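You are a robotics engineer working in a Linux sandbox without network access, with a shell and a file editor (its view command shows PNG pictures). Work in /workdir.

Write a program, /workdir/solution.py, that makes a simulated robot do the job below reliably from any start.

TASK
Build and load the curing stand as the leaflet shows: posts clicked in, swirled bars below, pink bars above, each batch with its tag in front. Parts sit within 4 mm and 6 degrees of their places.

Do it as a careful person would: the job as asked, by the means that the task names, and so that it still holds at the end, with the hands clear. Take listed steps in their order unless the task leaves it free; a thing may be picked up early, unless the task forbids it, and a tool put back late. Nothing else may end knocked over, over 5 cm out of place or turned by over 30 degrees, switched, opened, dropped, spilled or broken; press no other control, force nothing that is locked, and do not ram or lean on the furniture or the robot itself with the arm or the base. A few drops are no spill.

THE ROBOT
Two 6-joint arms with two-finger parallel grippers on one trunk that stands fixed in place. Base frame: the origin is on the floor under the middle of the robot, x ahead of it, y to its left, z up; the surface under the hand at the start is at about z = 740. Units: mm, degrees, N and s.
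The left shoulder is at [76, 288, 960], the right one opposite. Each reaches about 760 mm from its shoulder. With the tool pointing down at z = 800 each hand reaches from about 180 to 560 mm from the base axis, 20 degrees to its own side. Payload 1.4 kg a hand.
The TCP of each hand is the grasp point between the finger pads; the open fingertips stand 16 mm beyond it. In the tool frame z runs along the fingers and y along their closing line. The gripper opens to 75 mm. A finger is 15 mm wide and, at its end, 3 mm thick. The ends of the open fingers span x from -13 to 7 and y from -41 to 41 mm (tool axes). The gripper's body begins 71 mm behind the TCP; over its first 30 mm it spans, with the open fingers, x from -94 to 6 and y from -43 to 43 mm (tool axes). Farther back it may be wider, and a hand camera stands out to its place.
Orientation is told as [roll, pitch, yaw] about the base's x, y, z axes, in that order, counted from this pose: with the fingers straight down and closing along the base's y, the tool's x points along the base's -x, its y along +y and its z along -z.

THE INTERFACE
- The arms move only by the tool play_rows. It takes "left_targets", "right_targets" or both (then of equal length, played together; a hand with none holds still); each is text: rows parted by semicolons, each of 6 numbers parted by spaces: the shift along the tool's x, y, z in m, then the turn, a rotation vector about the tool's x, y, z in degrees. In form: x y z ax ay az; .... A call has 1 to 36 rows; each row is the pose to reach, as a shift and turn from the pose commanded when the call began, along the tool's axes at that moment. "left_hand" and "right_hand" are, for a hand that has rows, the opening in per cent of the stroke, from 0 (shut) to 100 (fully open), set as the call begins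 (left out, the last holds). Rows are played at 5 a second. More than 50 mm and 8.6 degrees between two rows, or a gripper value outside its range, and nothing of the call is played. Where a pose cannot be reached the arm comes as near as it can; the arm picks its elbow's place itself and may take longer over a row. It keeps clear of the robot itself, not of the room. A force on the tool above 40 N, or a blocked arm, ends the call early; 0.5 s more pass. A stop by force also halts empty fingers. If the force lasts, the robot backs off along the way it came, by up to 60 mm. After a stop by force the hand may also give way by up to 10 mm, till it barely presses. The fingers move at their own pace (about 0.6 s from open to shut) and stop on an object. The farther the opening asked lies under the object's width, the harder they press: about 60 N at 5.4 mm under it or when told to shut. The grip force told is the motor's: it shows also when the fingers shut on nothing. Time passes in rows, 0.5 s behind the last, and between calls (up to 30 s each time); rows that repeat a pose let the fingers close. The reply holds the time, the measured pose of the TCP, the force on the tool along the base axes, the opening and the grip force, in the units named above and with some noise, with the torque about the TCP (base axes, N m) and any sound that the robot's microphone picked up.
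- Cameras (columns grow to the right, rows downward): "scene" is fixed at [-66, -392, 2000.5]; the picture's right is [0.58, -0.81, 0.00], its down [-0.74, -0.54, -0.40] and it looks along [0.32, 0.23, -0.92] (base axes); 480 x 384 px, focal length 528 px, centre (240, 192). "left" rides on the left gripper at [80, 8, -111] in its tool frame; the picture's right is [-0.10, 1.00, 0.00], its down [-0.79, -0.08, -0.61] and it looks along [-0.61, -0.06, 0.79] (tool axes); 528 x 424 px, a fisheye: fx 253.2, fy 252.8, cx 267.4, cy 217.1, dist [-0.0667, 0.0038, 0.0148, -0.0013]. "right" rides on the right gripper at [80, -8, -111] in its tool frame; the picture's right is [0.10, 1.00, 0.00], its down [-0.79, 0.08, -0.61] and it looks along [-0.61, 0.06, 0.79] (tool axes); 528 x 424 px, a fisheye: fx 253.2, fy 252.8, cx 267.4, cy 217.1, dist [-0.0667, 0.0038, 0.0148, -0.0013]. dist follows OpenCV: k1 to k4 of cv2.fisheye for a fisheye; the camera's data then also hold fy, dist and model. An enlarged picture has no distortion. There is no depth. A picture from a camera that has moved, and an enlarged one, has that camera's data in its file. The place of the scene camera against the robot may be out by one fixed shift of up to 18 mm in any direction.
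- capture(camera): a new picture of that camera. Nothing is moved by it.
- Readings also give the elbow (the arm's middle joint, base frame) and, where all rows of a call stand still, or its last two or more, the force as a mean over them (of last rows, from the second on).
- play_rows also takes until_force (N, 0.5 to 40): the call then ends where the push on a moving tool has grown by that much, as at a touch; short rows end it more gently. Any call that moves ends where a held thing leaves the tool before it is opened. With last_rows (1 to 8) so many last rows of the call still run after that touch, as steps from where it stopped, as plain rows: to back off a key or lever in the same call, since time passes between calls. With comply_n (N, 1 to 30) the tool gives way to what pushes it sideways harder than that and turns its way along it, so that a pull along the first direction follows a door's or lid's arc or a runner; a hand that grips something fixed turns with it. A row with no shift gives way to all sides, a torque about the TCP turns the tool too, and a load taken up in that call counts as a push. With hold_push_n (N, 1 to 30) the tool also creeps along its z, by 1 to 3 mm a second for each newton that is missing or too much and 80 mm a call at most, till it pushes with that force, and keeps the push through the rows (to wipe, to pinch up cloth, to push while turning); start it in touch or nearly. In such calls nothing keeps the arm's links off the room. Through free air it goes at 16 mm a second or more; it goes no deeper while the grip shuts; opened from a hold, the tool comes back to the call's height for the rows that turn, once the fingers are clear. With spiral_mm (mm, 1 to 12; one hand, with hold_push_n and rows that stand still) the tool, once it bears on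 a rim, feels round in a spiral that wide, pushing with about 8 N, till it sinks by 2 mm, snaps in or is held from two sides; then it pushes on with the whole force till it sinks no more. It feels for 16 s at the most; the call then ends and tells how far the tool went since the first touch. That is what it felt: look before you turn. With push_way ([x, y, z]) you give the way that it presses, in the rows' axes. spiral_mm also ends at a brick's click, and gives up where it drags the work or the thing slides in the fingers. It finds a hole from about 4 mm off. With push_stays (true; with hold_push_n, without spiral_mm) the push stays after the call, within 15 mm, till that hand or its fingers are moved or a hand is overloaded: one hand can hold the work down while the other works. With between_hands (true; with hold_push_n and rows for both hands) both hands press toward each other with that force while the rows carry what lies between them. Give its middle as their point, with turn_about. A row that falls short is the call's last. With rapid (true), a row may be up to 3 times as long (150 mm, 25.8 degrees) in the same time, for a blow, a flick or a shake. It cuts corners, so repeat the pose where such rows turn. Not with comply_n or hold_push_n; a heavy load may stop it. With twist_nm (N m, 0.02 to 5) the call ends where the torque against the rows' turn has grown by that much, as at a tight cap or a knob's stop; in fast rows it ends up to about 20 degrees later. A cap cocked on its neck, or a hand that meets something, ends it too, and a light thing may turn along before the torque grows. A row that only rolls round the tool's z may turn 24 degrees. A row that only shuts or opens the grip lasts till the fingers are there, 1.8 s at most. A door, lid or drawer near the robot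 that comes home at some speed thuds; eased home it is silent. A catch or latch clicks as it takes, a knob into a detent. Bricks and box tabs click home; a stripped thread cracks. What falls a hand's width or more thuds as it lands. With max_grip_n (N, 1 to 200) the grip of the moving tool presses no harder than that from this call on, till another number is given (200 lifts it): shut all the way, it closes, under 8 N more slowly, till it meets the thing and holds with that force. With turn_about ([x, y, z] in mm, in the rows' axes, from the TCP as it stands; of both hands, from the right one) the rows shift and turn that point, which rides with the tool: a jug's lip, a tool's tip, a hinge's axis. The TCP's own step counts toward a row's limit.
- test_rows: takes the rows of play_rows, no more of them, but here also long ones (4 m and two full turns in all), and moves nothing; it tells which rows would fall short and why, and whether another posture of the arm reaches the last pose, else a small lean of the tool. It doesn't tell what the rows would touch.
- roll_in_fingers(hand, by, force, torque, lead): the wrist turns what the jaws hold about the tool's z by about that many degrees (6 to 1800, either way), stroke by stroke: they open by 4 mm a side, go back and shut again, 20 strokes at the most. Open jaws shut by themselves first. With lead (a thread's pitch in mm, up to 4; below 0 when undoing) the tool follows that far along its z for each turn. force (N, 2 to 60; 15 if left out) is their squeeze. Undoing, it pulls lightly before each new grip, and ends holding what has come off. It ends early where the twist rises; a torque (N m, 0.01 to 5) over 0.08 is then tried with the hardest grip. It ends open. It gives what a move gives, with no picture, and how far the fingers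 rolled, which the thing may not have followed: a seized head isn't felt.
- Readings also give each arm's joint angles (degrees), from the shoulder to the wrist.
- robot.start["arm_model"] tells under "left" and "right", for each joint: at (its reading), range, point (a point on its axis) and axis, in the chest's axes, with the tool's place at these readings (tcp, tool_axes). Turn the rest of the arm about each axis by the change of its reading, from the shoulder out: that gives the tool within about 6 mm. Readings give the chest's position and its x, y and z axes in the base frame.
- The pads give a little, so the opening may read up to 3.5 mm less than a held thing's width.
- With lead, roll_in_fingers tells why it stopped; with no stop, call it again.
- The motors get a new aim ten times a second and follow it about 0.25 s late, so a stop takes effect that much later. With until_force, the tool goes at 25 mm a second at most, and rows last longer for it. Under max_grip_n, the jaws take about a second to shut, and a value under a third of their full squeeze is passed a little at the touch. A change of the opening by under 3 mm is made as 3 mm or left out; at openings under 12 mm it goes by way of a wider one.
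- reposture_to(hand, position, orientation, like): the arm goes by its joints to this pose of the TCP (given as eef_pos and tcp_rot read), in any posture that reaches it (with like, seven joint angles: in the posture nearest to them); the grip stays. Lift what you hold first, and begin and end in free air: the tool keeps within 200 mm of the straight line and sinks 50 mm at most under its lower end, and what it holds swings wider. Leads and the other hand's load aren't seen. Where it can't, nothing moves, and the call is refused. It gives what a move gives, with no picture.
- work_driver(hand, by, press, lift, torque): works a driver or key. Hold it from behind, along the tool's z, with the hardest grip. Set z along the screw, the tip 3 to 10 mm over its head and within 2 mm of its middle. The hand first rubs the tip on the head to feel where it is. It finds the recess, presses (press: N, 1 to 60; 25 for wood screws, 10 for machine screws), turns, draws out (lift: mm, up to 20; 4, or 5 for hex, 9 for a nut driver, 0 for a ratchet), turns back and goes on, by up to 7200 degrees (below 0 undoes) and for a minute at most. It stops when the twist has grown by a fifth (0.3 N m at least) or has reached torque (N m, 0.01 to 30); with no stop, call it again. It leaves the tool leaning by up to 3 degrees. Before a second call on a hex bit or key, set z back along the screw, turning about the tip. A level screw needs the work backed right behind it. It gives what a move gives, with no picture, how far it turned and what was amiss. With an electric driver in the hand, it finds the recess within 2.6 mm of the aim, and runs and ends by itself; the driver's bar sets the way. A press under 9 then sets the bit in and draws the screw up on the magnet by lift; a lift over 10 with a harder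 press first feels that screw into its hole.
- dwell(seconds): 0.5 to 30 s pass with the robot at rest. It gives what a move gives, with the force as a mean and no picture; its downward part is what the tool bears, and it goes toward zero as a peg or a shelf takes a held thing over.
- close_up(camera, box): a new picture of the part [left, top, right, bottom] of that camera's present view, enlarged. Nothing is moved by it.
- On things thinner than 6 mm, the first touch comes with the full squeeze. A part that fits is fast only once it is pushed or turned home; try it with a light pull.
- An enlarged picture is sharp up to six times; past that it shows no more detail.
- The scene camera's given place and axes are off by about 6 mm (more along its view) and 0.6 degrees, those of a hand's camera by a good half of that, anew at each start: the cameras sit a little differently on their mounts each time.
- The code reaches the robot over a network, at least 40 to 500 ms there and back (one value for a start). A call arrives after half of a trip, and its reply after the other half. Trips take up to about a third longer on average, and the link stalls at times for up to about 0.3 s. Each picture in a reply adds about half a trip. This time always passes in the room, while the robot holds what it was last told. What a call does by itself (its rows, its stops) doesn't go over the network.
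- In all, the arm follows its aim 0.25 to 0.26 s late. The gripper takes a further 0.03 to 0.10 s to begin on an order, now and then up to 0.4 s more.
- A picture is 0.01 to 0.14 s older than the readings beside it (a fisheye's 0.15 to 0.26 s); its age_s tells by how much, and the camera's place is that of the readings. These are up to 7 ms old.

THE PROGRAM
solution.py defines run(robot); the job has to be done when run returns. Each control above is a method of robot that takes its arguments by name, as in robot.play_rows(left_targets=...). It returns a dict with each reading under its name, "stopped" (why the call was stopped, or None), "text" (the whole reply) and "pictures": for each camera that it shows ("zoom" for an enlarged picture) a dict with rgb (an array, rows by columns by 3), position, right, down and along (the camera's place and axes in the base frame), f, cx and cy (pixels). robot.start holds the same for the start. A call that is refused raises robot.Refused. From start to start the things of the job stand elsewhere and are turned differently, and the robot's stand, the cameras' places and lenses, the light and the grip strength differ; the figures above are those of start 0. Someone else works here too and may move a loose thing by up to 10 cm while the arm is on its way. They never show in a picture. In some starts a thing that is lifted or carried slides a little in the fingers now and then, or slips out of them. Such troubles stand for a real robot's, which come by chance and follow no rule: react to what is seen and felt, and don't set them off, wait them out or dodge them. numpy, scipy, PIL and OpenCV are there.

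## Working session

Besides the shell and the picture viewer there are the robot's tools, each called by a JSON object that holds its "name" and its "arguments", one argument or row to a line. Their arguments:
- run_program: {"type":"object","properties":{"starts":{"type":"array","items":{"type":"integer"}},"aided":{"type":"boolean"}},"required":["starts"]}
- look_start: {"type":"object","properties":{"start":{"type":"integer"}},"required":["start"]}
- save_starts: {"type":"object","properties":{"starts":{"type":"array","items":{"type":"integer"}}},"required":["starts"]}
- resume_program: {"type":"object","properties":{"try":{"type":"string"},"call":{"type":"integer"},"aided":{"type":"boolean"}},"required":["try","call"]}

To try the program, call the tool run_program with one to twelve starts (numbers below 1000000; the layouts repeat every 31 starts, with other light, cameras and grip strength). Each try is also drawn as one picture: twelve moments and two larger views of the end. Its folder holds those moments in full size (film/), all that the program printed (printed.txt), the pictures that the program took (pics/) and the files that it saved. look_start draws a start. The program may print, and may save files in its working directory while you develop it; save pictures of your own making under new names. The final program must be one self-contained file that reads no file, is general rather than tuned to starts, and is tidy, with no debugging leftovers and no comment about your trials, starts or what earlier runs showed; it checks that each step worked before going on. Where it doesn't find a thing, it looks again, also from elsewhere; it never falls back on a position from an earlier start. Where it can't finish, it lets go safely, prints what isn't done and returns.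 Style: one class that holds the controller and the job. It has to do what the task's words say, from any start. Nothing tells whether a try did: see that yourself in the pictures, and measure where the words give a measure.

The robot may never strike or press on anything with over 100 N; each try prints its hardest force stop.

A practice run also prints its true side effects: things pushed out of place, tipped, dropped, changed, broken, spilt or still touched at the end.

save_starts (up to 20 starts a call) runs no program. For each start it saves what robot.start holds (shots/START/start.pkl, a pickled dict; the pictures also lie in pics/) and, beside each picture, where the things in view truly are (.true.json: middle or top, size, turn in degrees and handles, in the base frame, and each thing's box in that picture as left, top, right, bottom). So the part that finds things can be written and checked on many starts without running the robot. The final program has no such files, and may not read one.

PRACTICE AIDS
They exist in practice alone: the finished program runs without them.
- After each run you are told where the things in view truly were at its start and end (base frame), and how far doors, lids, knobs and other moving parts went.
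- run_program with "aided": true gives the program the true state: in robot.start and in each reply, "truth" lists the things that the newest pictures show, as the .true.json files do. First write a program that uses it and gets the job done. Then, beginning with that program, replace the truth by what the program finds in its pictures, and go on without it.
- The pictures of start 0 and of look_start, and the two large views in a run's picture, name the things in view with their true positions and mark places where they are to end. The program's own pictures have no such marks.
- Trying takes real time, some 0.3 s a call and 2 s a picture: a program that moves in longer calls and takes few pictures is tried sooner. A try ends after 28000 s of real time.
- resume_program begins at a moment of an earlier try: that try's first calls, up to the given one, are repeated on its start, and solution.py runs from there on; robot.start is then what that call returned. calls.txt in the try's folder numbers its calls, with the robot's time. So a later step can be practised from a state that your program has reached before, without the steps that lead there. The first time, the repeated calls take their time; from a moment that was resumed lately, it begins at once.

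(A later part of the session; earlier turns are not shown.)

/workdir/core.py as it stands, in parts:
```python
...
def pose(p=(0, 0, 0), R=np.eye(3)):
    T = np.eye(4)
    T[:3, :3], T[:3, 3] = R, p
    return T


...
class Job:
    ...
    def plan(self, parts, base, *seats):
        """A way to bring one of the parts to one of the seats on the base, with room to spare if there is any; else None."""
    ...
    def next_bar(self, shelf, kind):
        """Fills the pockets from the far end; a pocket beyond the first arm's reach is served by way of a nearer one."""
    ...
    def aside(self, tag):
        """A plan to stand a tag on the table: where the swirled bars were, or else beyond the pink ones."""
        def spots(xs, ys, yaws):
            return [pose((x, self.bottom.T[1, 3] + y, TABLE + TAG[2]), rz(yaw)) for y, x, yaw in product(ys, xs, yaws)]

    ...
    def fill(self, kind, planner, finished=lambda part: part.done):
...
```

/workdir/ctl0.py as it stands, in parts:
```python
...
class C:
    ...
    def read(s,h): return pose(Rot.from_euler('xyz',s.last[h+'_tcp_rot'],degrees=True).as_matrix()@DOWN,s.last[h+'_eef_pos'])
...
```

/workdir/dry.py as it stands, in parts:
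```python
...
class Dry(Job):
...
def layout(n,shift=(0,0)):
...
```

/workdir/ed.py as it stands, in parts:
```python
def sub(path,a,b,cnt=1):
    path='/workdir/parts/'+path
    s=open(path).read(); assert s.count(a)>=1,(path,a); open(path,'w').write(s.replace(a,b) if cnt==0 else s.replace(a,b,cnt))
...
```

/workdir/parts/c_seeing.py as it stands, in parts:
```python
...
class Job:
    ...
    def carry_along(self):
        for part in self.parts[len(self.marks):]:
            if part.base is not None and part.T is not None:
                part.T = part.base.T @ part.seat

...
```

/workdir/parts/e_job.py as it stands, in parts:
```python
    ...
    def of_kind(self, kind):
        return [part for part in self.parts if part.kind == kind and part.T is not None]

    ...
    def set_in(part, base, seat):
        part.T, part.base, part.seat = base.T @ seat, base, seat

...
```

```bash
cd /workdir && cat dev.py whole.py stress.py dry.py dry.sh build.sh ed.py lg.sh st.py
```

```text
"""development wrapper: logs, overlays, checkpoints"""
import pickle,glob,time,os,traceback
import numpy as np
np.set_printoptions(precision=2,suppress=True,linewidth=220)
import core
from core import *
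LOG=open('log.txt','w')
class Proxy:
    def __init__(s,r): s._r=r; s.n=0; s.start=r.start; s.Refused=r.Refused; s.truth=None
    def __getattr__(s,k):
        f=getattr(s._r,k)
        def g(**kw):
            s.n+=1; r=f(**kw)
            if 'truth' in r: s.truth=r['truth']
            return r
        return g
def fmt(x):
    if isinstance(x,dict): return ' '.join(f'{k[0]}{fmt(v)}' for k,v in x.items())
    if isinstance(x,(float,np.floating)): return '%.2f'%x
    if isinstance(x,(np.ndarray,list,tuple)):
        try: return '['+' '.join('%.1f'%v if abs(v)>=3 else '%.2f'%v for v in np.ravel(x))+']'
        except Exception: return str(x)
    return str(x)
def draw(j,v,sc=2,extra=()):
    im=np.clip(v.image[:,:,::-1],0,255).astype(np.uint8); im=cv2.resize(im,None,fx=sc,fy=sc,interpolation=cv2.INTER_CUBIC)
    for p,T in [(p,j.pose_in(v,p)) for p in j.parts if p.T is not None]+list(extra):
        rows=j.showing(v,p,T)
        if not len(rows): continue
        w=borne_out(j.scan(v,rows,T,2)[0])
        for u,ww in zip(pixels_of(v,apply(T,rows[:,:3])),w):
            x,y=((u+.5)*sc).astype(int); im[max(y-1,0):y+1,max(x-1,0):x+1]=(255,0,0) if ww>.4 else (0,0,255)
    return im
class Dev(Job):
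    def __init__(s,robot):
        s.pend=None; s.rec=[]
        super().__init__(Proxy(robot))
    def note(s,*w): print(s.robot.n,'%.0f'%s.reply['t'],*[fmt(x) for x in w],file=LOG,flush=True)
    def flush(s):
        if s.pend is not None:
            v,n=s.pend; s.pend=None
            cv2.imwrite('o%04d.jpg'%n,draw(s,v))
            rec=dict(vars(v)); rec['lens']={k:x for k,x in v.lens.items() if k!='rgb'}; rec['image']=np.clip(v.image,0,255).astype(np.uint8)
            pickle.dump((rec,s.snapshot()),open('v%04d.pkl'%n,'wb'))
    def view_from(s,h,pic):
        s.flush(); v=super().view_from(h,pic); s.pend=(v,s.robot.n); return v
    def play(s,*a,**k):
        s.flush(); return super().play(*a,**k)
    def register(s,v,g=None):
        pre=s.true_pose(v.hand,v.read); super().register(v,g); s.note('look',v.hand,v.tool[:3,3],'jump',offset(pre,v.tool),v.support)
    def snapshot(s):
        d={k:v for k,v in vars(s).items() if k not in('robot','pend','rec')}; d['reply']={k:v for k,v in s.reply.items() if k!='pictures'}; return d
    def checkpoint(s,name):
        s.flush(); pickle.dump(s.snapshot(),open('ck%04d_%s.pkl'%(s.robot.n,name),'wb')); s.note('CHECKPOINT',name)
    @classmethod
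    def restore(cls,robot,path):
        s=cls.__new__(cls); vars(s).update(pickle.load(open(path,'rb'))); s.pend=None; s.robot=Proxy(robot); s.defaults(); s.robot.n=int(os.path.basename(path)[2:6]); return s
    def zoomed(s,v,part,T,base,under):
        im=np.clip(v.image[:,:,::-1],0,255).astype(np.uint8).copy()
        for p,X in ((part,T),(base,under))[:2-(base is s.table)]:
            rows=s.showing(v,p,X)
            if len(rows):
                for u,w in zip(pixels_of(v,apply(X,rows[:,:3])),borne_out(s.scan(v,rows,X,2)[0])): im[int(u[1]+.5),int(u[0]+.5)]=(255,255,0) if w>.4 else (0,0,255)
        cv2.imwrite('z%04d.png'%s.robot.n,im)
        rec=dict(vars(v)); rec['lens']={k:x for k,x in v.lens.items() if k!='rgb'}; rec['image']=np.clip(v.image,0,255).astype(np.uint8); rec['partT']=T; rec['under']=under
        pickle.dump((rec,s.snapshot()),open('v%04d.pkl'%s.robot.n,'wb'))
    def pulsed(s,h,q,step,pulse): s.note('  pulse',step,s.angles(h)-q)
    def defaults(s):
        for k,v in dict(aim_doubt={hand: 4*LOST_AIM for hand in SIDE},stickiness={hand: np.array([0.15, 0.05, 0, 0, 0, 0]) for hand in SIDE}).items():
            if not hasattr(s,k): setattr(s,k,v)
def guarded(j,f):
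    try: f()
    except Exception: traceback.print_exc(file=LOG); LOG.flush(); print(traceback.format_exc().split('\n')[-2][-150:])
    j.flush(); j.checkpoint('end')
import sys; sys.path.insert(0,'/workdir')
from dev import *
def run(robot):
    j=Dev(robot); guarded(j,j.work)
import sys; sys.path.insert(0,'/workdir')
from dev import *
class X(Dev):
    def tr(s,name):
        t=[x for x in (s.robot.truth or []) if 'tag' in x['name']]
        p=s.of_kind('rose tag')[0]; T=s.true_pose(p.hand)@p.grip if p.hand else p.T
        if t:
            x=min(t,key=lambda x:np.linalg.norm(np.array(x['centre'])-T[:3,3]))
            s.note('TRUTH',name,x['centre'],'tilt',x['tilt'],x['foot_top_z'],'believed',T[:3,3],'pitch',np.degrees(np.arcsin(T[2,0])),'roll',np.degrees(np.arcsin(T[2,1])))
    def stand(s,part,seat):
        super().stand(part,seat); s.tr('held')
    def let_go(s,part,base,seat):
        try: super().let_go(part,base,seat)
        finally:
            if base is s.table: s.tr('free')
    def fool(s,part,step):
        s.note('FOOL',part.kind,part.number,step)
        if part.number<3: part.T=nudged(part.T,np.array(step,float))
        else: s.set_at(part,part.base,nudged(part.T,np.array(step,float)))
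    def build(s):
        bottom, green, slot = s.bottom, s.green, pose((SLOT_X, 0, SLOT_FLOOR + TAG[2]))
        swirl_tag, rose_tag = s.of_kind('swirl tag'), s.of_kind('rose tag')
        s.fill('swirled bar', lambda: s.next_bar(bottom, 'swirled bar'), lambda p: sum(b.done for b in s.of_kind('swirled bar'))>=5)
        b=[b for b in s.of_kind('swirled bar') if not b.done][0]; s.fool(b,(-60 if b.T[0,3]>350 else 60,20,0,0,0,20))
        s.fill('swirled bar', lambda: s.next_bar(bottom, 'swirled bar'))
        s.fill('swirl tag', lambda: s.plan(swirl_tag, bottom, slot))
        s.fill('rose tag', lambda: s.aside(rose_tag[0]), lambda tag: tag.base is not s.rack)
        tag=rose_tag[0]
        for k in range(3):
            old=tag.seat
            s.fill('rose tag', lambda: s.plan([tag],s.table,old.copy()), lambda t: t.seat is not old and t.hand is None)
        s.fill('post', s.next_post)
        s.fool(green,(10,-55 if green.T[1,3]>0 else 55,0,0,0,8))
        s.fill('green shelf', lambda: s.plan([green], bottom, pose((0, 0, SHELF_TOP + POST_BODY))))
        s.fill('pink bar', lambda: s.next_bar(green, 'pink bar'), lambda p: sum(b.done for b in s.of_kind('pink bar'))>=5)
        b=[b for b in s.of_kind('pink bar') if not b.done][0]
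        s.fool(b,(-70 if b.T[0,3]>350 else 70,-10,0,0,0,-15))
        s.fill('pink bar', lambda: s.next_bar(green, 'pink bar'))
        s.fool(tag,(40,20,0,0,0,10))
        s.fill('rose tag', lambda: s.plan(rose_tag, green, slot))
        s.rest()
def run(robot):
    j=X(robot); guarded(j,j.work)
"""kinematic dry run: no vision, perfect arm"""
from off import *
import sys
class Dry(Job):
    def __init__(s,lay,verbose=True):
        st=pickle.load(open('/workdir/shots/0/start.pkl','rb')); super().__init__(Bag(start=st)); s.log=[]; s.verbose=verbose
        for h in SIDE: setread(s,h,REST[h]); s.reply[h+'_grip_force']=0
        s.reply['text']='click'
        s.bottom.T,s.green.T,s.rack.T=lay['bottom'],lay['green'],lay['rack']
        s.pin_table()
        for y in RACK_POSTS: s.set_in(s.new_part('post'),s.rack,pose((0,y,RACK[2]-2)))
        for k,T in lay['bars']: s.set_at(s.new_part(k),s.table,T)
        for k,y in (('swirl tag',135),('rose tag',-135)): s.set_in(s.new_part(k),s.rack,pose((0,y,15)))
        s.fence()
    def note(s,*w):
        if w[0]=='plan': s.log.append('%s%d%s t%.0f%s%s%s'%(w[1][:2],w[2],w[3][0].upper(),w[8],' l%d'%w[10] if w[10] else '','@%d,%d,%d'%tuple(np.round(w[12])) if abs(w[12][:2]).max()>1 or w[1].endswith('bar') and w[12][2]>14 else '','!!' if w[-1]<2 else '!' if w[-1]<3 else '~' if w[-1]<8 else ''))
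    def glide(s,h,Ts,pace=0,opening=None,by_joints=False):
        setread(s,h,Ts[-1],opening or s.opening(h)); return True
    def trim(s,h,T,*a,**k): s.glide(h,[T])
    def angles(s,h): return joints(h,s.reading(h))
    def swing(s,h,z): return s.glide(h,[raised(s.true_pose(h),z)])
    def press(s,*a): return True
    def set_fingers(s,h,o,f=None): s.reply[h+'_opening']=o or s.cur.style.width
    def take(s,plan): s.cur=plan.part; super().take(plan)
    def look(s,h): return Bag(tool=s.true_pose(h))
    def follow(s,*a): return True
    def check_grip(s,*a): pass
    def fit(s,v,p,T,sp): return T,1
    def put(s,part,base,seat):
        s.travel(part.hand,raised(s.hover(part,base.T@(seat if base is s.table else s.mouth(part.kind,seat))),6)); s.glide(part.hand,[base.T@seat@inv(part.grip)])
    def stand(s,part,seat): s.put(part,s.table,seat)
    def recover(s,t): raise RuntimeError('trouble')
    def find_foot(s,*a): pass
    def capture(s,h): return None
    def learn_stripes(s,*a): pass
def layout(n,shift=(0,0)):
    t=all_truth(n); L={'bars':[]}; S=np.r_[shift,0]
    for x in t:
        T=pose(np.array(x['centre'])+S,rz(x['yaw']+90))
        if 'shelf' in x['name']: L['bottom' if 'bottom' in x['name'] else 'green']=T@pose((8.5,0,-8))
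        elif 'bar' in x['name']: L['bars'].append(('swirled bar' if 'swirl' in x['name'] else 'pink bar',T@pose(R=rz(90))))
    tags=[x for x in t if 'tag' in x['name']]
    L['rack']=pose(np.mean([x['centre'] for x in tags],0)-[0,0,15]+S,rz(tags[0]['yaw']+90))
    return L
if __name__=='__main__':
    for n in map(int,sys.argv[1:]):
        j=Dry(layout(n)); t=time.time()
        try: j.build(); r='OK'
        except Trouble as e: r='FAIL %s (%s)'%(e,[f.name for f in __import__('traceback').extract_tb(e.__traceback__)][2:])
        print(n,r,'%.0fs'%(time.time()-t),' | '.join(j.log),flush=True)
export OMP_NUM_THREADS=1 OPENBLAS_NUM_THREADS=1; (timeout 500 python3 dry.py 0 1 2 3 4 > /tmp/d1.txt 2>&1 &  timeout 500 python3 dry.py 5 6 7 8 9 > /tmp/d2.txt 2>&1; wait); cat /tmp/d1.txt /tmp/d2.txt | sed 's/ | / /g; s/ t/t/g; s/ l/l/g'
cat /workdir/parts/*.py > /workdir/core.py
def sub(path,a,b,cnt=1):
    path='/workdir/parts/'+path
    s=open(path).read(); assert s.count(a)>=1,(path,a); open(path,'w').write(s.replace(a,b) if cnt==0 else s.replace(a,b,cnt))
def between(path,a,b,new):
    path='/workdir/parts/'+path
    s=open(path).read(); i=s.index(a); k=s.index(b,i) if b else len(s); open(path,'w').write(s[:i]+new+s[k:])
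A,B,C,D,E,F='a_geometry.py b_models.py c_seeing.py d_moving.py e_job.py f_job.py'.split()
#!/bin/sh
# lg.sh run [from] [to] : compact log
awk -v a=${2:-0} -v b=${3:-99999} '($1~/^[0-9]+$/) && $1>=a && $1<=b' $1/log.txt | grep -v -E "${X:- glide | pulse | look |CHECKPOINT}" | sed -e 's/\([ [-]\)0\.\([0-9]\)/\1.\2/g' | cut -c1-${W:-200}
"""one line per transfer; -k regex filters on the part"""
import sys,re,os
K=os.environ.get('K','.')
for run in sys.argv[1:]:
    print(run); cur=None
    def out():
        if cur and (re.search(K,cur['what']) or cur['x']): print(' %s %s t%d L%d p%d | in %s | dn %s%s | res %s %s'%(cur['n'],cur['what'],cur['t1']-cur['t0'],cur['looks'],cur['p'],' '.join(cur['in']),' '.join(cur['down']),cur['press'],cur['res'],' '.join(cur['x'])))
    for l in open(run+'/log.txt'):
        w=l.split()
        if len(w)<3 or not w[0].isdigit(): continue
        v=[[float(x) for x in m.split()] for m in re.findall(r'\[([-\d. ]+)\]',l)]
        if w[2]=='plan':
            out(); i=w.index('turn'); cur=dict(n=w[0],what='%s%s%s t%.0f'%(w[3][:4]+(w[4][0] if not w[4].isdigit() else ''),w[i-2],w[i-1][0].upper(),float(w[i+4])),t0=int(w[1]),t1=0,looks=0,p=0,res='',x=[],down=[],press=''); cur['in']=[]
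        if not cur:
            if w[2]=='TROUBLE': print(' ',l.strip())
            continue
        cur['t1']=int(w[1])
        if w[2]=='look': cur['looks']+=1
        if w[2]=='pulse': cur['p']+=1
        if w[2]=='in': cur['in'].append('%.1f,%.1f,%.0f'%tuple(v[1][:3]))
        if w[2]=='down': cur['down'].append('%.0f'%v[0][2])
        if w[2]=='press' and w[-1]=='True': cur['press']+=' snap%s'%w[3]
        if w[2]=='result': cur['res']='%.0f,%.0f,%.0f %s'%(*v[0][:3],w[-1])
        if w[2] in('STOP','SHORT','TROUBLE') and 'snap' not in l: cur['x'].append(' '.join(w[2:11]) if w[2]!='SHORT' else w[2])
    out()
```

```bash
cd /workdir && sh build.sh && sh dry.sh | cut -c1-420
```

```text
Traceback (most recent calllast):
  File "<string>",line 1652, in fill
  File "<string>",line 1604, intransfer
off.Trouble: no arm reaches

During handling ofthe above exception, another exception occurred:

Traceback (most recent calllast):
  File "/workdir/dry.py",line 48, in <module>
   try: j.build(); r='OK'
         ~~~~~~~^^
  File "<string>",line 1703, in build
  File "<string>",line 1659, in fill
  File "/workdir/dry.py",line 32, in recover
    def recover(s,t): raise RuntimeError('trouble')
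                      ^^^^^^^^^^^^^^^^^^^^^^^^^^^^^
RuntimeError:trouble
Traceback (most recent calllast):
  File "<string>",line 1652, in fill
  File "<string>",line 1604, intransfer
off.Trouble: no arm reaches

During handling ofthe above exception, another exception occurred:

Traceback (most recent calllast):
  File "/workdir/dry.py",line 48, in <module>
   try: j.build(); r='OK'
         ~~~~~~~^^
  File "<string>",line 1703, in build
  File "<string>",line 1659, in fill
  File "/workdir/dry.py",line 32, in recover
    def recover(s,t): raise RuntimeError('trouble')
                      ^^^^^^^^^^^^^^^^^^^^^^^^^^^^^
RuntimeError:trouble
```

```bash
cd /workdir && sed -n '1696,1705p' core.py; cat off.py; cat dry2.py; cat /tmp/e11.py | head -80
```

```text
        # The built stand bars the way to the rack, so the rose tag waits on the table for its turn.
        rose_tag[0].style = FACE_STYLE
        self.fill('rose tag', lambda: self.aside(rose_tag[0]), lambda tag: tag.base is self.table)
        rose_tag[0].style = TAG_STYLE
        self.fill('post', self.next_post)
        self.fill('green shelf', lambda: self.plan([green], bottom, pose((0, 0, SHELF_TOP + POST_BODY))))
        self.fill('pink bar', lambda: self.next_bar(green, 'pink bar'))
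        self.fill('rose tag', lambda: self.plan(rose_tag, green, slot))
        self.rest()

import pickle,json,glob,time
import numpy as np
np.set_printoptions(precision=2,suppress=True,linewidth=200)
exec(''.join(open(f).read() for f in sorted(glob.glob('/workdir/parts/*.py'))))
from mont import mont
def truth(s): return json.load(open(f'/workdir/shots/{s}/pics/000_scene.true.json'))['things']
def setread(j,h,T,op=75):
    j.reply=dict(j.reply); j.reply[h+'_eef_pos']=T[:3,3]; j.reply[h+'_tcp_rot']=Rotation.from_matrix(T[:3,:3]@DOWN).as_euler('xyz',degrees=True); j.reply[h+'_opening']=op
def load10(s):
    j=Job(Bag(start=pickle.load(open(f'/workdir/shots/{s}/start.pkl','rb'))))
    log,_=pickle.load(open(f'/workdir/runs/010_start{s}/log.pkl','rb')); V=[]
    for e in log:
        setread(j,e['h'],e['read']); V.append(j.view_from(e['h'],e['pic']))
    for h in SIDE: j.calibrate([v for v in V if v.hand==h])
    return j,V
def draw(j,v,extra=(),sc=1,parts=None):
    im=np.clip(v.image[:,:,::-1],0,255).astype(np.uint8); im=cv2.resize(im,None,fx=sc,fy=sc,interpolation=cv2.INTER_CUBIC)
    for p,T in [(p,j.pose_in(v,p)) for p in (j.parts if parts is None else parts) if p.T is not None]+list(extra):
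        rows=j.showing(v,p,T)
        if not len(rows): continue
        e,w=nearest_edges(j.scan(v,rows,T,2)[0])
        for u,ww in zip(pixels_of(v,apply(T,rows[:,:3])),w):
            x,y=((u+.5)*sc).astype(int); im[y,x]=(255,0,0) if ww>.4 else (0,0,255)
            if sc>1: im[y-1:y+1,x-1:x+1]=im[y,x]
    return im
def all_truth(s):
    out={}
    for f in glob.glob(f'/workdir/shots/{s}/pics/*.true.json'):
        for x in json.load(open(f))['things']: out[(x['name'],*x['centre'])]=x
    return sorted(out.values(),key=lambda x:(x['name'],x['centre'][0]))
"""only the parking of the rose tag, with shifts"""
from dry import *
for n in range(10):
    out=[]
    for sh in ((0,0),(12,0),(12,20),(-10,-20)):
        L=layout(n,sh); L['bars']=[b for b in L['bars'] if b[0]=='pink bar']; j=Dry(L); t=j.of_kind('rose tag')[0]; t.style=FACE_STYLE
        p=j.aside(t); out.append('%s y%d'%(j.log[-1][4:],(j.table.T@p.seat)[1,3]-j.bottom.T[1,3]) if p else 'NONE')
    print(n,layout(n)['rack'][:2,3].round(),' | '.join(out),flush=True)
import sys; sys.path.insert(0,'/workdir')
from ed import *
for f in (D,E,F): sub(f,"STYLES[part.kind]","part.style",0)
sub(F,"STYLES[plan.part.kind]","plan.part.style",0)
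sub(C,'''        self.parts.append(Bag(kind=kind, T=T, hand=None, grip=None, base=None, seat=None, stripes=None,
                              done=False, number=len(self.parts)))''','''        self.parts.append(Bag(kind=kind, style=STYLES.get(kind), T=T, hand=None, grip=None, base=None, seat=None,
                              stripes=None, done=False, number=len(self.parts)))''')
sub(C,"STYLES = {'swirled bar'","FACE_STYLE = Bag(**{**vars(TAG_STYLE), 'width': 3, 'force': 10})      # a tag held by its faces, not by its edges\nSTYLES = {'swirled bar'")
sub(C,"DROP = 0.7              # height from which a tag is stood on the table\n","CAGE = 7.0              # an opening within which a tag is free but cannot topple\n")
sub(D,'''    def loaded_hand(kind, grip):
        """Points on the skin of the hand and of the part that it holds."""
        return np.vstack([hand_points(STYLES[kind].width)] + [apply(grip, skin(low, high, 14)) for low, high in BOXES[kind]])''','''    def loaded_hand(part, grip):
        """Points on the skin of the hand and of the part that it holds."""
        return np.vstack([hand_points(part.style.width)] + [apply(grip, skin(low, high, 14)) for low, high in BOXES[part.kind]])''')
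sub(D,"self.loaded_hand(part.kind, part.grip)","self.loaded_hand(part, part.grip)")
sub(D,"self.opening(hand) < 0.6 * part.style.width","self.opening(hand) < 0.5 * part.style.width")
sub(F,"self.loaded_hand(part.kind, inv(grasp))","self.loaded_hand(part, inv(grasp))")
sub(F,'''        def grasp(tilt, shift=(0, 0, 0)):
            R = tool_turn(0, tilt)''','''        def grasp(tilt, shift=(0, 0, 0), yaw=0):
            R = tool_turn(yaw, tilt)''')
sub(F,'''        if 'tag' in part.kind:
            return [(hand, 0, 0, grasp(tilt), lean)''','''        if part.style is FACE_STYLE:
            return [(hand, 0, 0, grasp(tilt, (0, -8, 0), yaw), -lean * np.sign(yaw)) for lean, tilt, yaw, hand in
                    product((9, 12, 15) if awkward else (0, 3, 6), (20, 30, 10, 0, 40, -10), (90, -90), hands)]
        if 'tag' in part.kind:
            return [(hand, 0, 0, grasp(tilt), lean)''')
sub(F,'''                pad = apply(grasp, PAD)
''','''                pad = apply(grasp, PAD)
                leaning = nudged(pose(pad), np.r_[0, 0, 0, lean * np.cross(grasp[:3, 1], [0, 0, 1])]) @ pose(-pad)
''')
sub(F,"taking=pose(R=rz(turn)) @ pose(pad, rx(lean)) @ pose(-pad) @ grasp,","taking=pose(R=rz(turn)) @ leaning @ grasp,")
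sub(F,"'tilt', np.degrees(np.arcsin(grasp[0, 2]))","'tilt', np.degrees(np.arcsin(grasp[:3, 2] @ np.cross(grasp[:3, 1], [0, 0, 1])))")
sub(F,"if not style.width - 5 < self.opening(hand) < style.width + 2:","if not 0.5 * style.width < self.opening(hand) < style.width + 2:")
between(F,"    def stand(self, part, seat):","    def lower(",'''    def stand(self, tag, seat):
        """Sets a tag on the table: it settles in the barely open fingers, which then shut once more to set it plumb."""
        hand = tag.hand
        self.travel(hand, raised(self.table.T @ seat, 16) @ inv(tag.grip))
        for height in (8, 1.5):
            self.look(hand)
            self.trim(hand, raised(self.table.T @ seat, height) @ inv(tag.grip), np.array([4, 4, 1.5, 0.7, 0.7, 3]), pulses=6)
        self.note('stand', self.miss(tag, self.table.T @ seat), self.reply[hand + '_wrist_force'])
        for opening in (CAGE, 0, CAGE):
            self.set_fingers(hand, opening)
            self.play(hand, [self.aim[hand]] * 4)
            self.note('cage', self.opening(hand), self.miss(tag, self.table.T @ seat))

''')
between(F,"    def aside(self, tag):","    def fill(",'''    def aside(self, tag):
        """A plan to stand a tag on the table: where the swirled bars were, or else beyond the pink ones."""
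        def spots(xs, ys, yaws):
            return [pose((x, self.bottom.T[1, 3] + y, TABLE + TAG[2]), rz(yaw)) for y, x, yaw in product(ys, xs, yaws)]

        obstacles, room = self.obstacles(tag), lattice((-25, -35, 0), (25, 35, 30), 10)
        beyond = sorted(spots(range(300, 440, 20), range(-380, -345, 5), (-90,)), key=lambda T: -gap(apply(T, room), obstacles, 40.0))
        return self.plan([tag], self.table, *(inv(self.table.T) @ T for T in spots((280,), (245,), (0,)) + beyond[:3]))

''')
sub(F,'''        self.fill('rose tag', lambda: self.aside(rose_tag[0]), lambda tag: tag.base is not self.rack)
''','''        rose_tag[0].style = FACE_STYLE
        self.fill('rose tag', lambda: self.aside(rose_tag[0]), lambda tag: tag.base is self.table)
        rose_tag[0].style = TAG_STYLE
''')
```

```bash
cd /workdir && cat > dry3.py <<'EOF'
"""parking + final re-pick"""
from dry import *
slot=pose((SLOT_X, 0, SLOT_FLOOR + TAG[2]))
def built(j):
    for p in j.of_kind('pink bar'): j.set_in(p,j.green,pose((0,POCKETS[j.of_kind('pink bar').index(p)],POCKET_FLOOR+BAR[2])))
    for p,(x,y) in zip(j.of_kind('post'),HOLES): j.set_in(p,j.bottom,pose((x,y,SHELF_TOP)))
    j.green.T=j.bottom.T@pose((0,0,SHELF_TOP+POST_BODY)); j.carry_along()
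if __name__=='__main__':
  for n in range(10):
    out=[]
    for sh in ((0,0),(12,20),(-10,-20)):
        L=layout(n,sh); L['bars']=[b for b in L['bars'] if b[0]=='pink bar']; j=Dry(L); t=j.of_kind('rose tag')[0]; t.style=FACE_STYLE
        p=j.aside(t); 
        if not p: out.append('NONE'); continue
        T=j.table.T@p.seat; a='%s x%d y%d'%(j.log[-1][4:],T[0,3],T[1,3])
        j.set_in(t,j.table,p.seat); t.style=TAG_STYLE; built(j)
        p=j.plan([t],j.green,slot); out.append(a+' -> '+(j.log[-1][4:] if p else 'NONE'))
    print(n,layout(n)['bottom'][:2,3].round(),' | '.join(out),flush=True)
EOF
OMP_NUM_THREADS=1 timeout 550 python3 dry3.py
```

```text
Traceback (most recent call last):
  File "/workdir/dry3.py", line 16, in <module>
    j.set_in(t,j.table,p.seat); t.style=TAG_STYLE; built(j)
                                                   ~~~~~^^^
  File "/workdir/dry3.py", line 5, in built
    for p in j.of_kind('pink bar'): j.set_in(p,j.green,pose((0,POCKETS[j.of_kind('pink bar').index(p)],POCKET_FLOOR+BAR[2])))
                                                                       ~~~~~~~~~~~~~~~~~~~~~~~~~~~^^^
ValueError: The truth value of an array with more than one element is ambiguous. Use a.any() or a.all()
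```

```bash
cd /workdir && sed -i "s/    for p in j.of_kind('pink bar'): j.set_in(p,j.green,pose((0,POCKETS\[j.of_kind('pink bar').index(p)\]/    for p,y in zip(j.of_kind('pink bar'),POCKETS): j.set_in(p,j.green,pose((0,y/" dry3.py && OMP_NUM_THREADS=1 timeout 550 python3 dry3.py
```

```text
0 [ 416. -118.] R t20@0,-8,13 x279 y126 -> NONE | R t20@0,-8,13 x280 y146 -> NONE | R t20@0,-8,13 x280 y106 -> NONE
1 [470.  35.] R t30 l-6@0,-8,13~ x379 y-335 -> R t20 | R t30 l-9@0,-8,13~ x400 y-315 -> R t25 | R t20 l-6@0,-8,13 x380 y-355 -> R t20
2 [424. -20.] R t30@0,-8,13 x280 y225 -> NONE | R t30@0,-8,13 x280 y245 -> NONE | R t30@0,-8,13 x280 y205 -> NONE
3 [480. -29.] R t30 l-6@0,-8,13~ x279 y216 -> NONE | R t30 l-9@0,-8,13~ x280 y236 -> NONE | R t30 l-6@0,-8,13 x280 y196 -> NONE
4 [425.  75.] R t20@0,-8,13 x360 y-294 -> R t20 | R t30@0,-8,13 x360 y-274 -> R t25 | R t20@0,-8,13 x340 y-314 -> R t20
5 [423. -75.] R t20@0,-8,13 x280 y170 -> NONE | R t20@0,-8,13 x280 y190 -> NONE | R t20@0,-8,13 x279 y150 -> NONE
6 [452.  90.] R t20 l-6@0,-8,13~ x320 y-280 -> R t25 | R t20 l-6@0,-8,13! x320 y-260 -> L t40 | R t10 l-3@0,-8,13~ x300 y-300 -> R t20
7 [421. -82.] R t20@0,-8,13 x280 y163 -> NONE | R t20@0,-8,13 x280 y183 -> NONE | R t20@0,-8,13 x280 y143 -> NONE
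8 [430.  80.] R t20@0,-8,13 x400 y-290 -> R t20 | R t30@0,-8,13 x400 y-270 -> R t25 | R t20@0,-8,13 x380 y-310 -> R t20
9 [ 478. -122.] R t40@0,-8,13 x279 y123 -> NONE | R t30 l-3@0,-8,13 x280 y143 -> NONE | R t20@0,-8,13 x280 y103 -> NONE
```

```bash
cd /workdir && cat > dry4.py <<'EOF'
"""which left spots serve both the parking and the final re-pick"""
from dry3 import *
import copy
for n in map(int,sys.argv[1:]):
    L=layout(n,(0,0)); L['bars']=[b for b in L['bars'] if b[0]=='pink bar']
    print(n,L['bottom'][:2,3].round(),'green',L['green'][:2,3].round())
    for yaw in (0,-30,-60,-90,30):
      out=[]
      for x,y in ((280,245),(310,245),(340,245),(370,245),(310,275),(340,275)):
        j=Dry(L); t=j.of_kind('rose tag')[0]; t.style=FACE_STYLE
        seat=inv(j.table.T)@pose((x,j.bottom.T[1,3]+y,TABLE+TAG[2]),rz(yaw))
        p=j.plan([t],j.table,seat)
        a=j.log[-1][4:].replace('@0,-8,13','') if p else '-'
        j.set_in(t,j.table,seat); t.style=TAG_STYLE; built(j)
        p=j.plan([t],j.green,slot) if p else None; out.append('%d,%d '%(x,y)+a+'>'+(j.log[-1][4:] if p else '-'))
      print('  ',yaw,' | '.join(out),flush=True)
EOF
export OMP_NUM_THREADS=1; (timeout 550 python3 dry4.py 0 3 > /tmp/d1.txt 2>&1 & timeout 550 python3 dry4.py 2 9 > /tmp/d2.txt 2>&1; wait); cat /tmp/d1.txt /tmp/d2.txt
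```

```text
0 [ 416. -118.] green [ 251. -127.]
   0 280,245 R t20>- | 310,245 R t20>R t20 | 340,245 R t20>R t20 | 370,245 R t20>R t20 | 310,275 R t20>R t20 | 340,275 R t20>L t25
   -30 280,245 R t20>- | 310,245 R t20>R t20 | 340,245 R t20>L t25 | 370,245 R t20>L t25 | 310,275 R t20>R t20 l6 | 340,275 R t20>L t25
   -60 280,245 R t0~>L t25 | 310,245 R t20>L t25 | 340,245 R t20>L t25 | 370,245 R t20>L t25 | 310,275 R t20>L t25 | 340,275 R t20>L t25
   -90 280,245 R t0>L t25 | 310,245 R t10>L t25 | 340,245 R t20>L t25 | 370,245 R t20>L t25 | 310,275 R t10!>L t25 | 340,275 R t30>L t25
   30 280,245 R t20>- | 310,245 R t20>R t20 | 340,245 R t20>R t20 | 370,245 R t30>R t20 | 310,275 R t20>R t20 | 340,275 R t30>R t20
3 [480. -29.] green [310. -31.]
   0 280,245 R t30 l-6~>- | 310,245 R t30 l-6~>L t20 | 340,245 R t30 l-6~>L t20 | 370,245 R t40 l-6~>L t20 | 310,275 R t40 l-6~>L t20 | 340,275 R t40 l-6~>L t20
   -30 280,245 R t30 l-6~>- | 310,245 R t30 l-6~>L t20 | 340,245 R t30 l-6~>L t20 | 370,245 R t30 l-6~>L t20 | 310,275 R t30 l-6~>L t20 | 340,275 R t40 l-6~>L t20
   -60 280,245 ->- | 310,245 ->- | 340,245 R t30 l-6~>L t20 | 370,245 R t40 l-6~>L t20 | 310,275 ->- | 340,275 R t40 l-6~>L t20
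   -90 280,245 ->- | 310,245 ->- | 340,245 ->- | 370,245 ->- | 310,275 ->- | 340,275 ->-
   30 280,245 R t30 l-6~>- | 310,245 R t40 l-6~>L t20 | 340,245 R t40 l-3!!>L t20 | 370,245 ->- | 310,275 ->- | 340,275 ->-
2 [424. -20.] green [276.  -7.]
   0 280,245 R t30>- | 310,245 R t30>L t20 | 340,245 R t40>L t20 | 370,245 R t40>L t20 | 310,275 R t40>L t20 | 340,275 R t40~>L t20
   -30 280,245 R t30>- | 310,245 R t30>L t20 | 340,245 R t30>L t20 | 370,245 R t40>L t25 | 310,275 R t40>L t20 | 340,275 R t40>L t20
   -60 280,245 ->- | 310,245 ->- | 340,245 R t40>L t20 | 370,245 R t40>L t20 | 310,275 ->- | 340,275 R t40~>L t20
   -90 280,245 ->- | 310,245 ->- | 340,245 ->- | 370,245 ->- | 310,275 ->- | 340,275 ->-
   30 280,245 R t40>- | 310,245 R t40~>L t20 | 340,245 ->- | 370,245 ->- | 310,275 ->- | 340,275 ->-
9 [ 478. -122.] green [ 293. -132.]
   0 280,245 R t40>- | 310,245 R t40>R t20 | 340,245 R t40>R t20 | 370,245 R t40>R t20 | 310,275 R t40>R t20 | 340,275 R t40>R t25
   -30 280,245 R t40>- | 310,245 R t40>R t20 | 340,245 R t40>L t40 | 370,245 R t40>L t40 | 310,275 R t40>R t20 l6 | 340,275 R t40>L t35~
   -60 280,245 R t10!!>L t35~ | 310,245 R t20 l-3>L t40 | 340,245 R t40>L t40 | 370,245 R t40>L t40 | 310,275 R t20 l-3>L t40 l-6 | 340,275 R t40>L t40
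   -90 280,245 R t10!!>L t40 | 310,245 R t10 l-3~>L t40 | 340,245 R t20 l-3>L t40 | 370,245 R t40>L t40 | 310,275 R t10!>L t40 | 340,275 R t30 l-3>L t40
   30 280,245 R t40>- | 310,245 R t40>R t20 | 340,245 R t40>R t20 | 370,245 R t40>R t20 | 310,275 R t40>R t20 | 340,275 R t40>R t20
```

```bash
cd /workdir && python3 - <<'EOF'
from ed import *
sub(F,"spots((280,), (245,), (0,))","spots((325,), (245,), (0,))")
EOF
sh build.sh; export OMP_NUM_THREADS=1; (timeout 550 python3 dry3.py > /tmp/d3.txt 2>&1 & sh dry.sh > /tmp/d4.txt; wait); cat /tmp/d3.txt; cut -c1-40 /tmp/d4.txt; sed 's/.*\(ro[0-9]*[LR].*\)po[0-9]*[LR].*po.*po.*po.*gr/\1 gr/' /tmp/d4.txt | cut -c1-300
```

```text
0 [ 416. -118.] R t20@0,-8,13 x325 y126 -> R t20 | R t20@0,-8,13 x325 y146 -> L t20 | R t20@0,-8,13 x325 y106 -> R t20
1 [470.  35.] R t30 l-6@0,-8,13~ x379 y-335 -> R t20 | R t30 l-9@0,-8,13~ x400 y-315 -> R t25 | R t20 l-6@0,-8,13 x380 y-355 -> R t20
2 [424. -20.] R t40@0,-8,13 x325 y225 -> L t20 | R t40@0,-8,13 x325 y245 -> L t20 | R t30@0,-8,13 x325 y205 -> L t20
3 [480. -29.] R t30 l-6@0,-8,13~ x325 y216 -> L t20 | R t30 l-9@0,-8,13~ x325 y236 -> L t20 | R t30 l-6@0,-8,13 x325 y196 -> L t20
4 [425.  75.] R t20@0,-8,13 x360 y-294 -> R t20 | R t30@0,-8,13 x360 y-274 -> R t25 | R t20@0,-8,13 x340 y-314 -> R t20
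5 [423. -75.] R t20@0,-8,13 x325 y170 -> L t20 | R t30@0,-8,13 x325 y190 -> L t20 | R t20@0,-8,13 x325 y150 -> L t20
6 [452.  90.] R t20 l-6@0,-8,13~ x320 y-280 -> R t25 | R t20 l-6@0,-8,13! x320 y-260 -> L t40 | R t10 l-3@0,-8,13~ x300 y-300 -> R t20
7 [421. -82.] R t20@0,-8,13 x325 y163 -> L t20 | R t30@0,-8,13 x325 y183 -> L t20 | R t20@0,-8,13 x325 y143 -> L t20
8 [430.  80.] R t20@0,-8,13 x400 y-290 -> R t20 | R t30@0,-8,13 x400 y-270 -> R t25 | R t20@0,-8,13 x380 y-310 -> R t20
9 [ 478. -122.] R t40@0,-8,13 x325 y123 -> R t20 | R t30 l-3@0,-8,13 x325 y143 -> R t20 | R t20@0,-8,13 x325 y103 -> R t20
0 OK 8s sw13Rt10l14 sw14Rt10 sw15Rt20 sw
1 OK 11s sw13Lt35 sw14Lt20 sw15Lt20 sw16
2 OK 13s sw13Rt28l14 sw14Lt28 sw15Lt20 s
3 OK 12s sw13Rt28 sw15Rt35l-7 sw14Lt28 s
4 OK 7s sw14Lt10 sw13Lt20l14 sw15Lt10 sw
5 OK 13s sw14Rt20 sw15Rt35 sw13Lt35l-7 s
6 OK 29s sw13Lt20l7 sw14Lt10 sw15Lt10 sw
7 OK 6s sw13Rt28l7 sw14Rt10 sw15Lt28 sw1
8 OK 6s sw13Lt20l-14 sw14Lt10 sw15Lt10 s
9 OK 18s sw13Rt10 sw14Rt20 sw15Rt20 sw16
ro20Rt20@0,-8,13  gr1Rt0 pi7Rt28l-7 pi8Rt10 pi9Rt10 pi10Rt10 pi11Rt10 pi12Rt10 ro20Rt20
ro20Rt30l-6@0,-8,13~  gr1Lt15 pi7Lt20 pi8Lt35l14 pi9Rt35 pi10Rt28 pi11Rt20 pi12Rt10l7 ro20Rt20
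ro20Rt40@0,-8,13  gr1Rt0@0,-48,14~ pi8Rt35 pi9Rt28 pi10Rt20 pi11Rt10 pi12Rt10 pi7Rt0l14! ro20Lt20
ro20Rt30l-6@0,-8,13~  gr1Rt15~ pi7Lt35l14~ pi8Rt35 pi9Rt28 pi10Rt20 pi11Rt20 pi12Rt20 ro20Lt20
ro20Rt20@0,-8,13  gr1Lt0 pi7Lt10l-7 pi8Lt28 pi9Lt20 pi10Rt28 pi11Rt20 pi12Rt10 ro20Rt20
ro20Rt20@0,-8,13  gr1Rt0 pi8Rt20 pi7Rt20l-14 pi9Rt10 pi10Rt10 pi11Rt10 pi12Rt0l7 ro20Lt20
ro20Rt20l-6@0,-8,13~  gr1Lt0! pi8Lt20 pi9Lt28 pi10Rt35@-20,0,22~ pi11Rt28~ pi12Rt28 pi7Rt28l14@-20,0,22~ ro20Rt25
ro20Rt20@0,-8,13  gr1Rt0 pi7Rt28l-7 pi8Rt20l7 pi9Rt10 pi10Rt10 pi11Rt10 pi12Rt10 ro20Lt20
ro20Rt20@0,-8,13  gr1Lt0 pi7Lt28l-7 pi8Lt20 pi9Lt20l14 pi10Rt28 pi11Rt20 pi12Rt10 ro20Rt20
ro20Rt40@0,-8,13  gr1Rt10 pi7Rt28 pi8Rt20 pi9Rt10 pi10Rt10 pi11Rt10 pi12Rt20l-14 ro20Rt20
```

```bash
cd /workdir && python3 - <<'EOF'
s=open('stress.py').read()
i=s.index("        s.fill('swirled bar', lambda: s.next_bar(bottom, 'swirled bar'), lambda p")
k=s.index("        s.fill('post', s.next_post)")
s=s[:i]+'''        s.fill('swirled bar', lambda: s.next_bar(bottom, 'swirled bar'))
        s.fill('swirl tag', lambda: s.plan(swirl_tag, bottom, slot))
        tag=rose_tag[0]; tag.style=FACE_STYLE
        s.fill('rose tag', lambda: s.aside(tag), lambda tag: tag.base is s.table)
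        tag.style=TAG_STYLE
'''+s[k:]
open('stress.py','w').write(s)
EOF
cp stress.py solution.py
```

```text
(no output)
```

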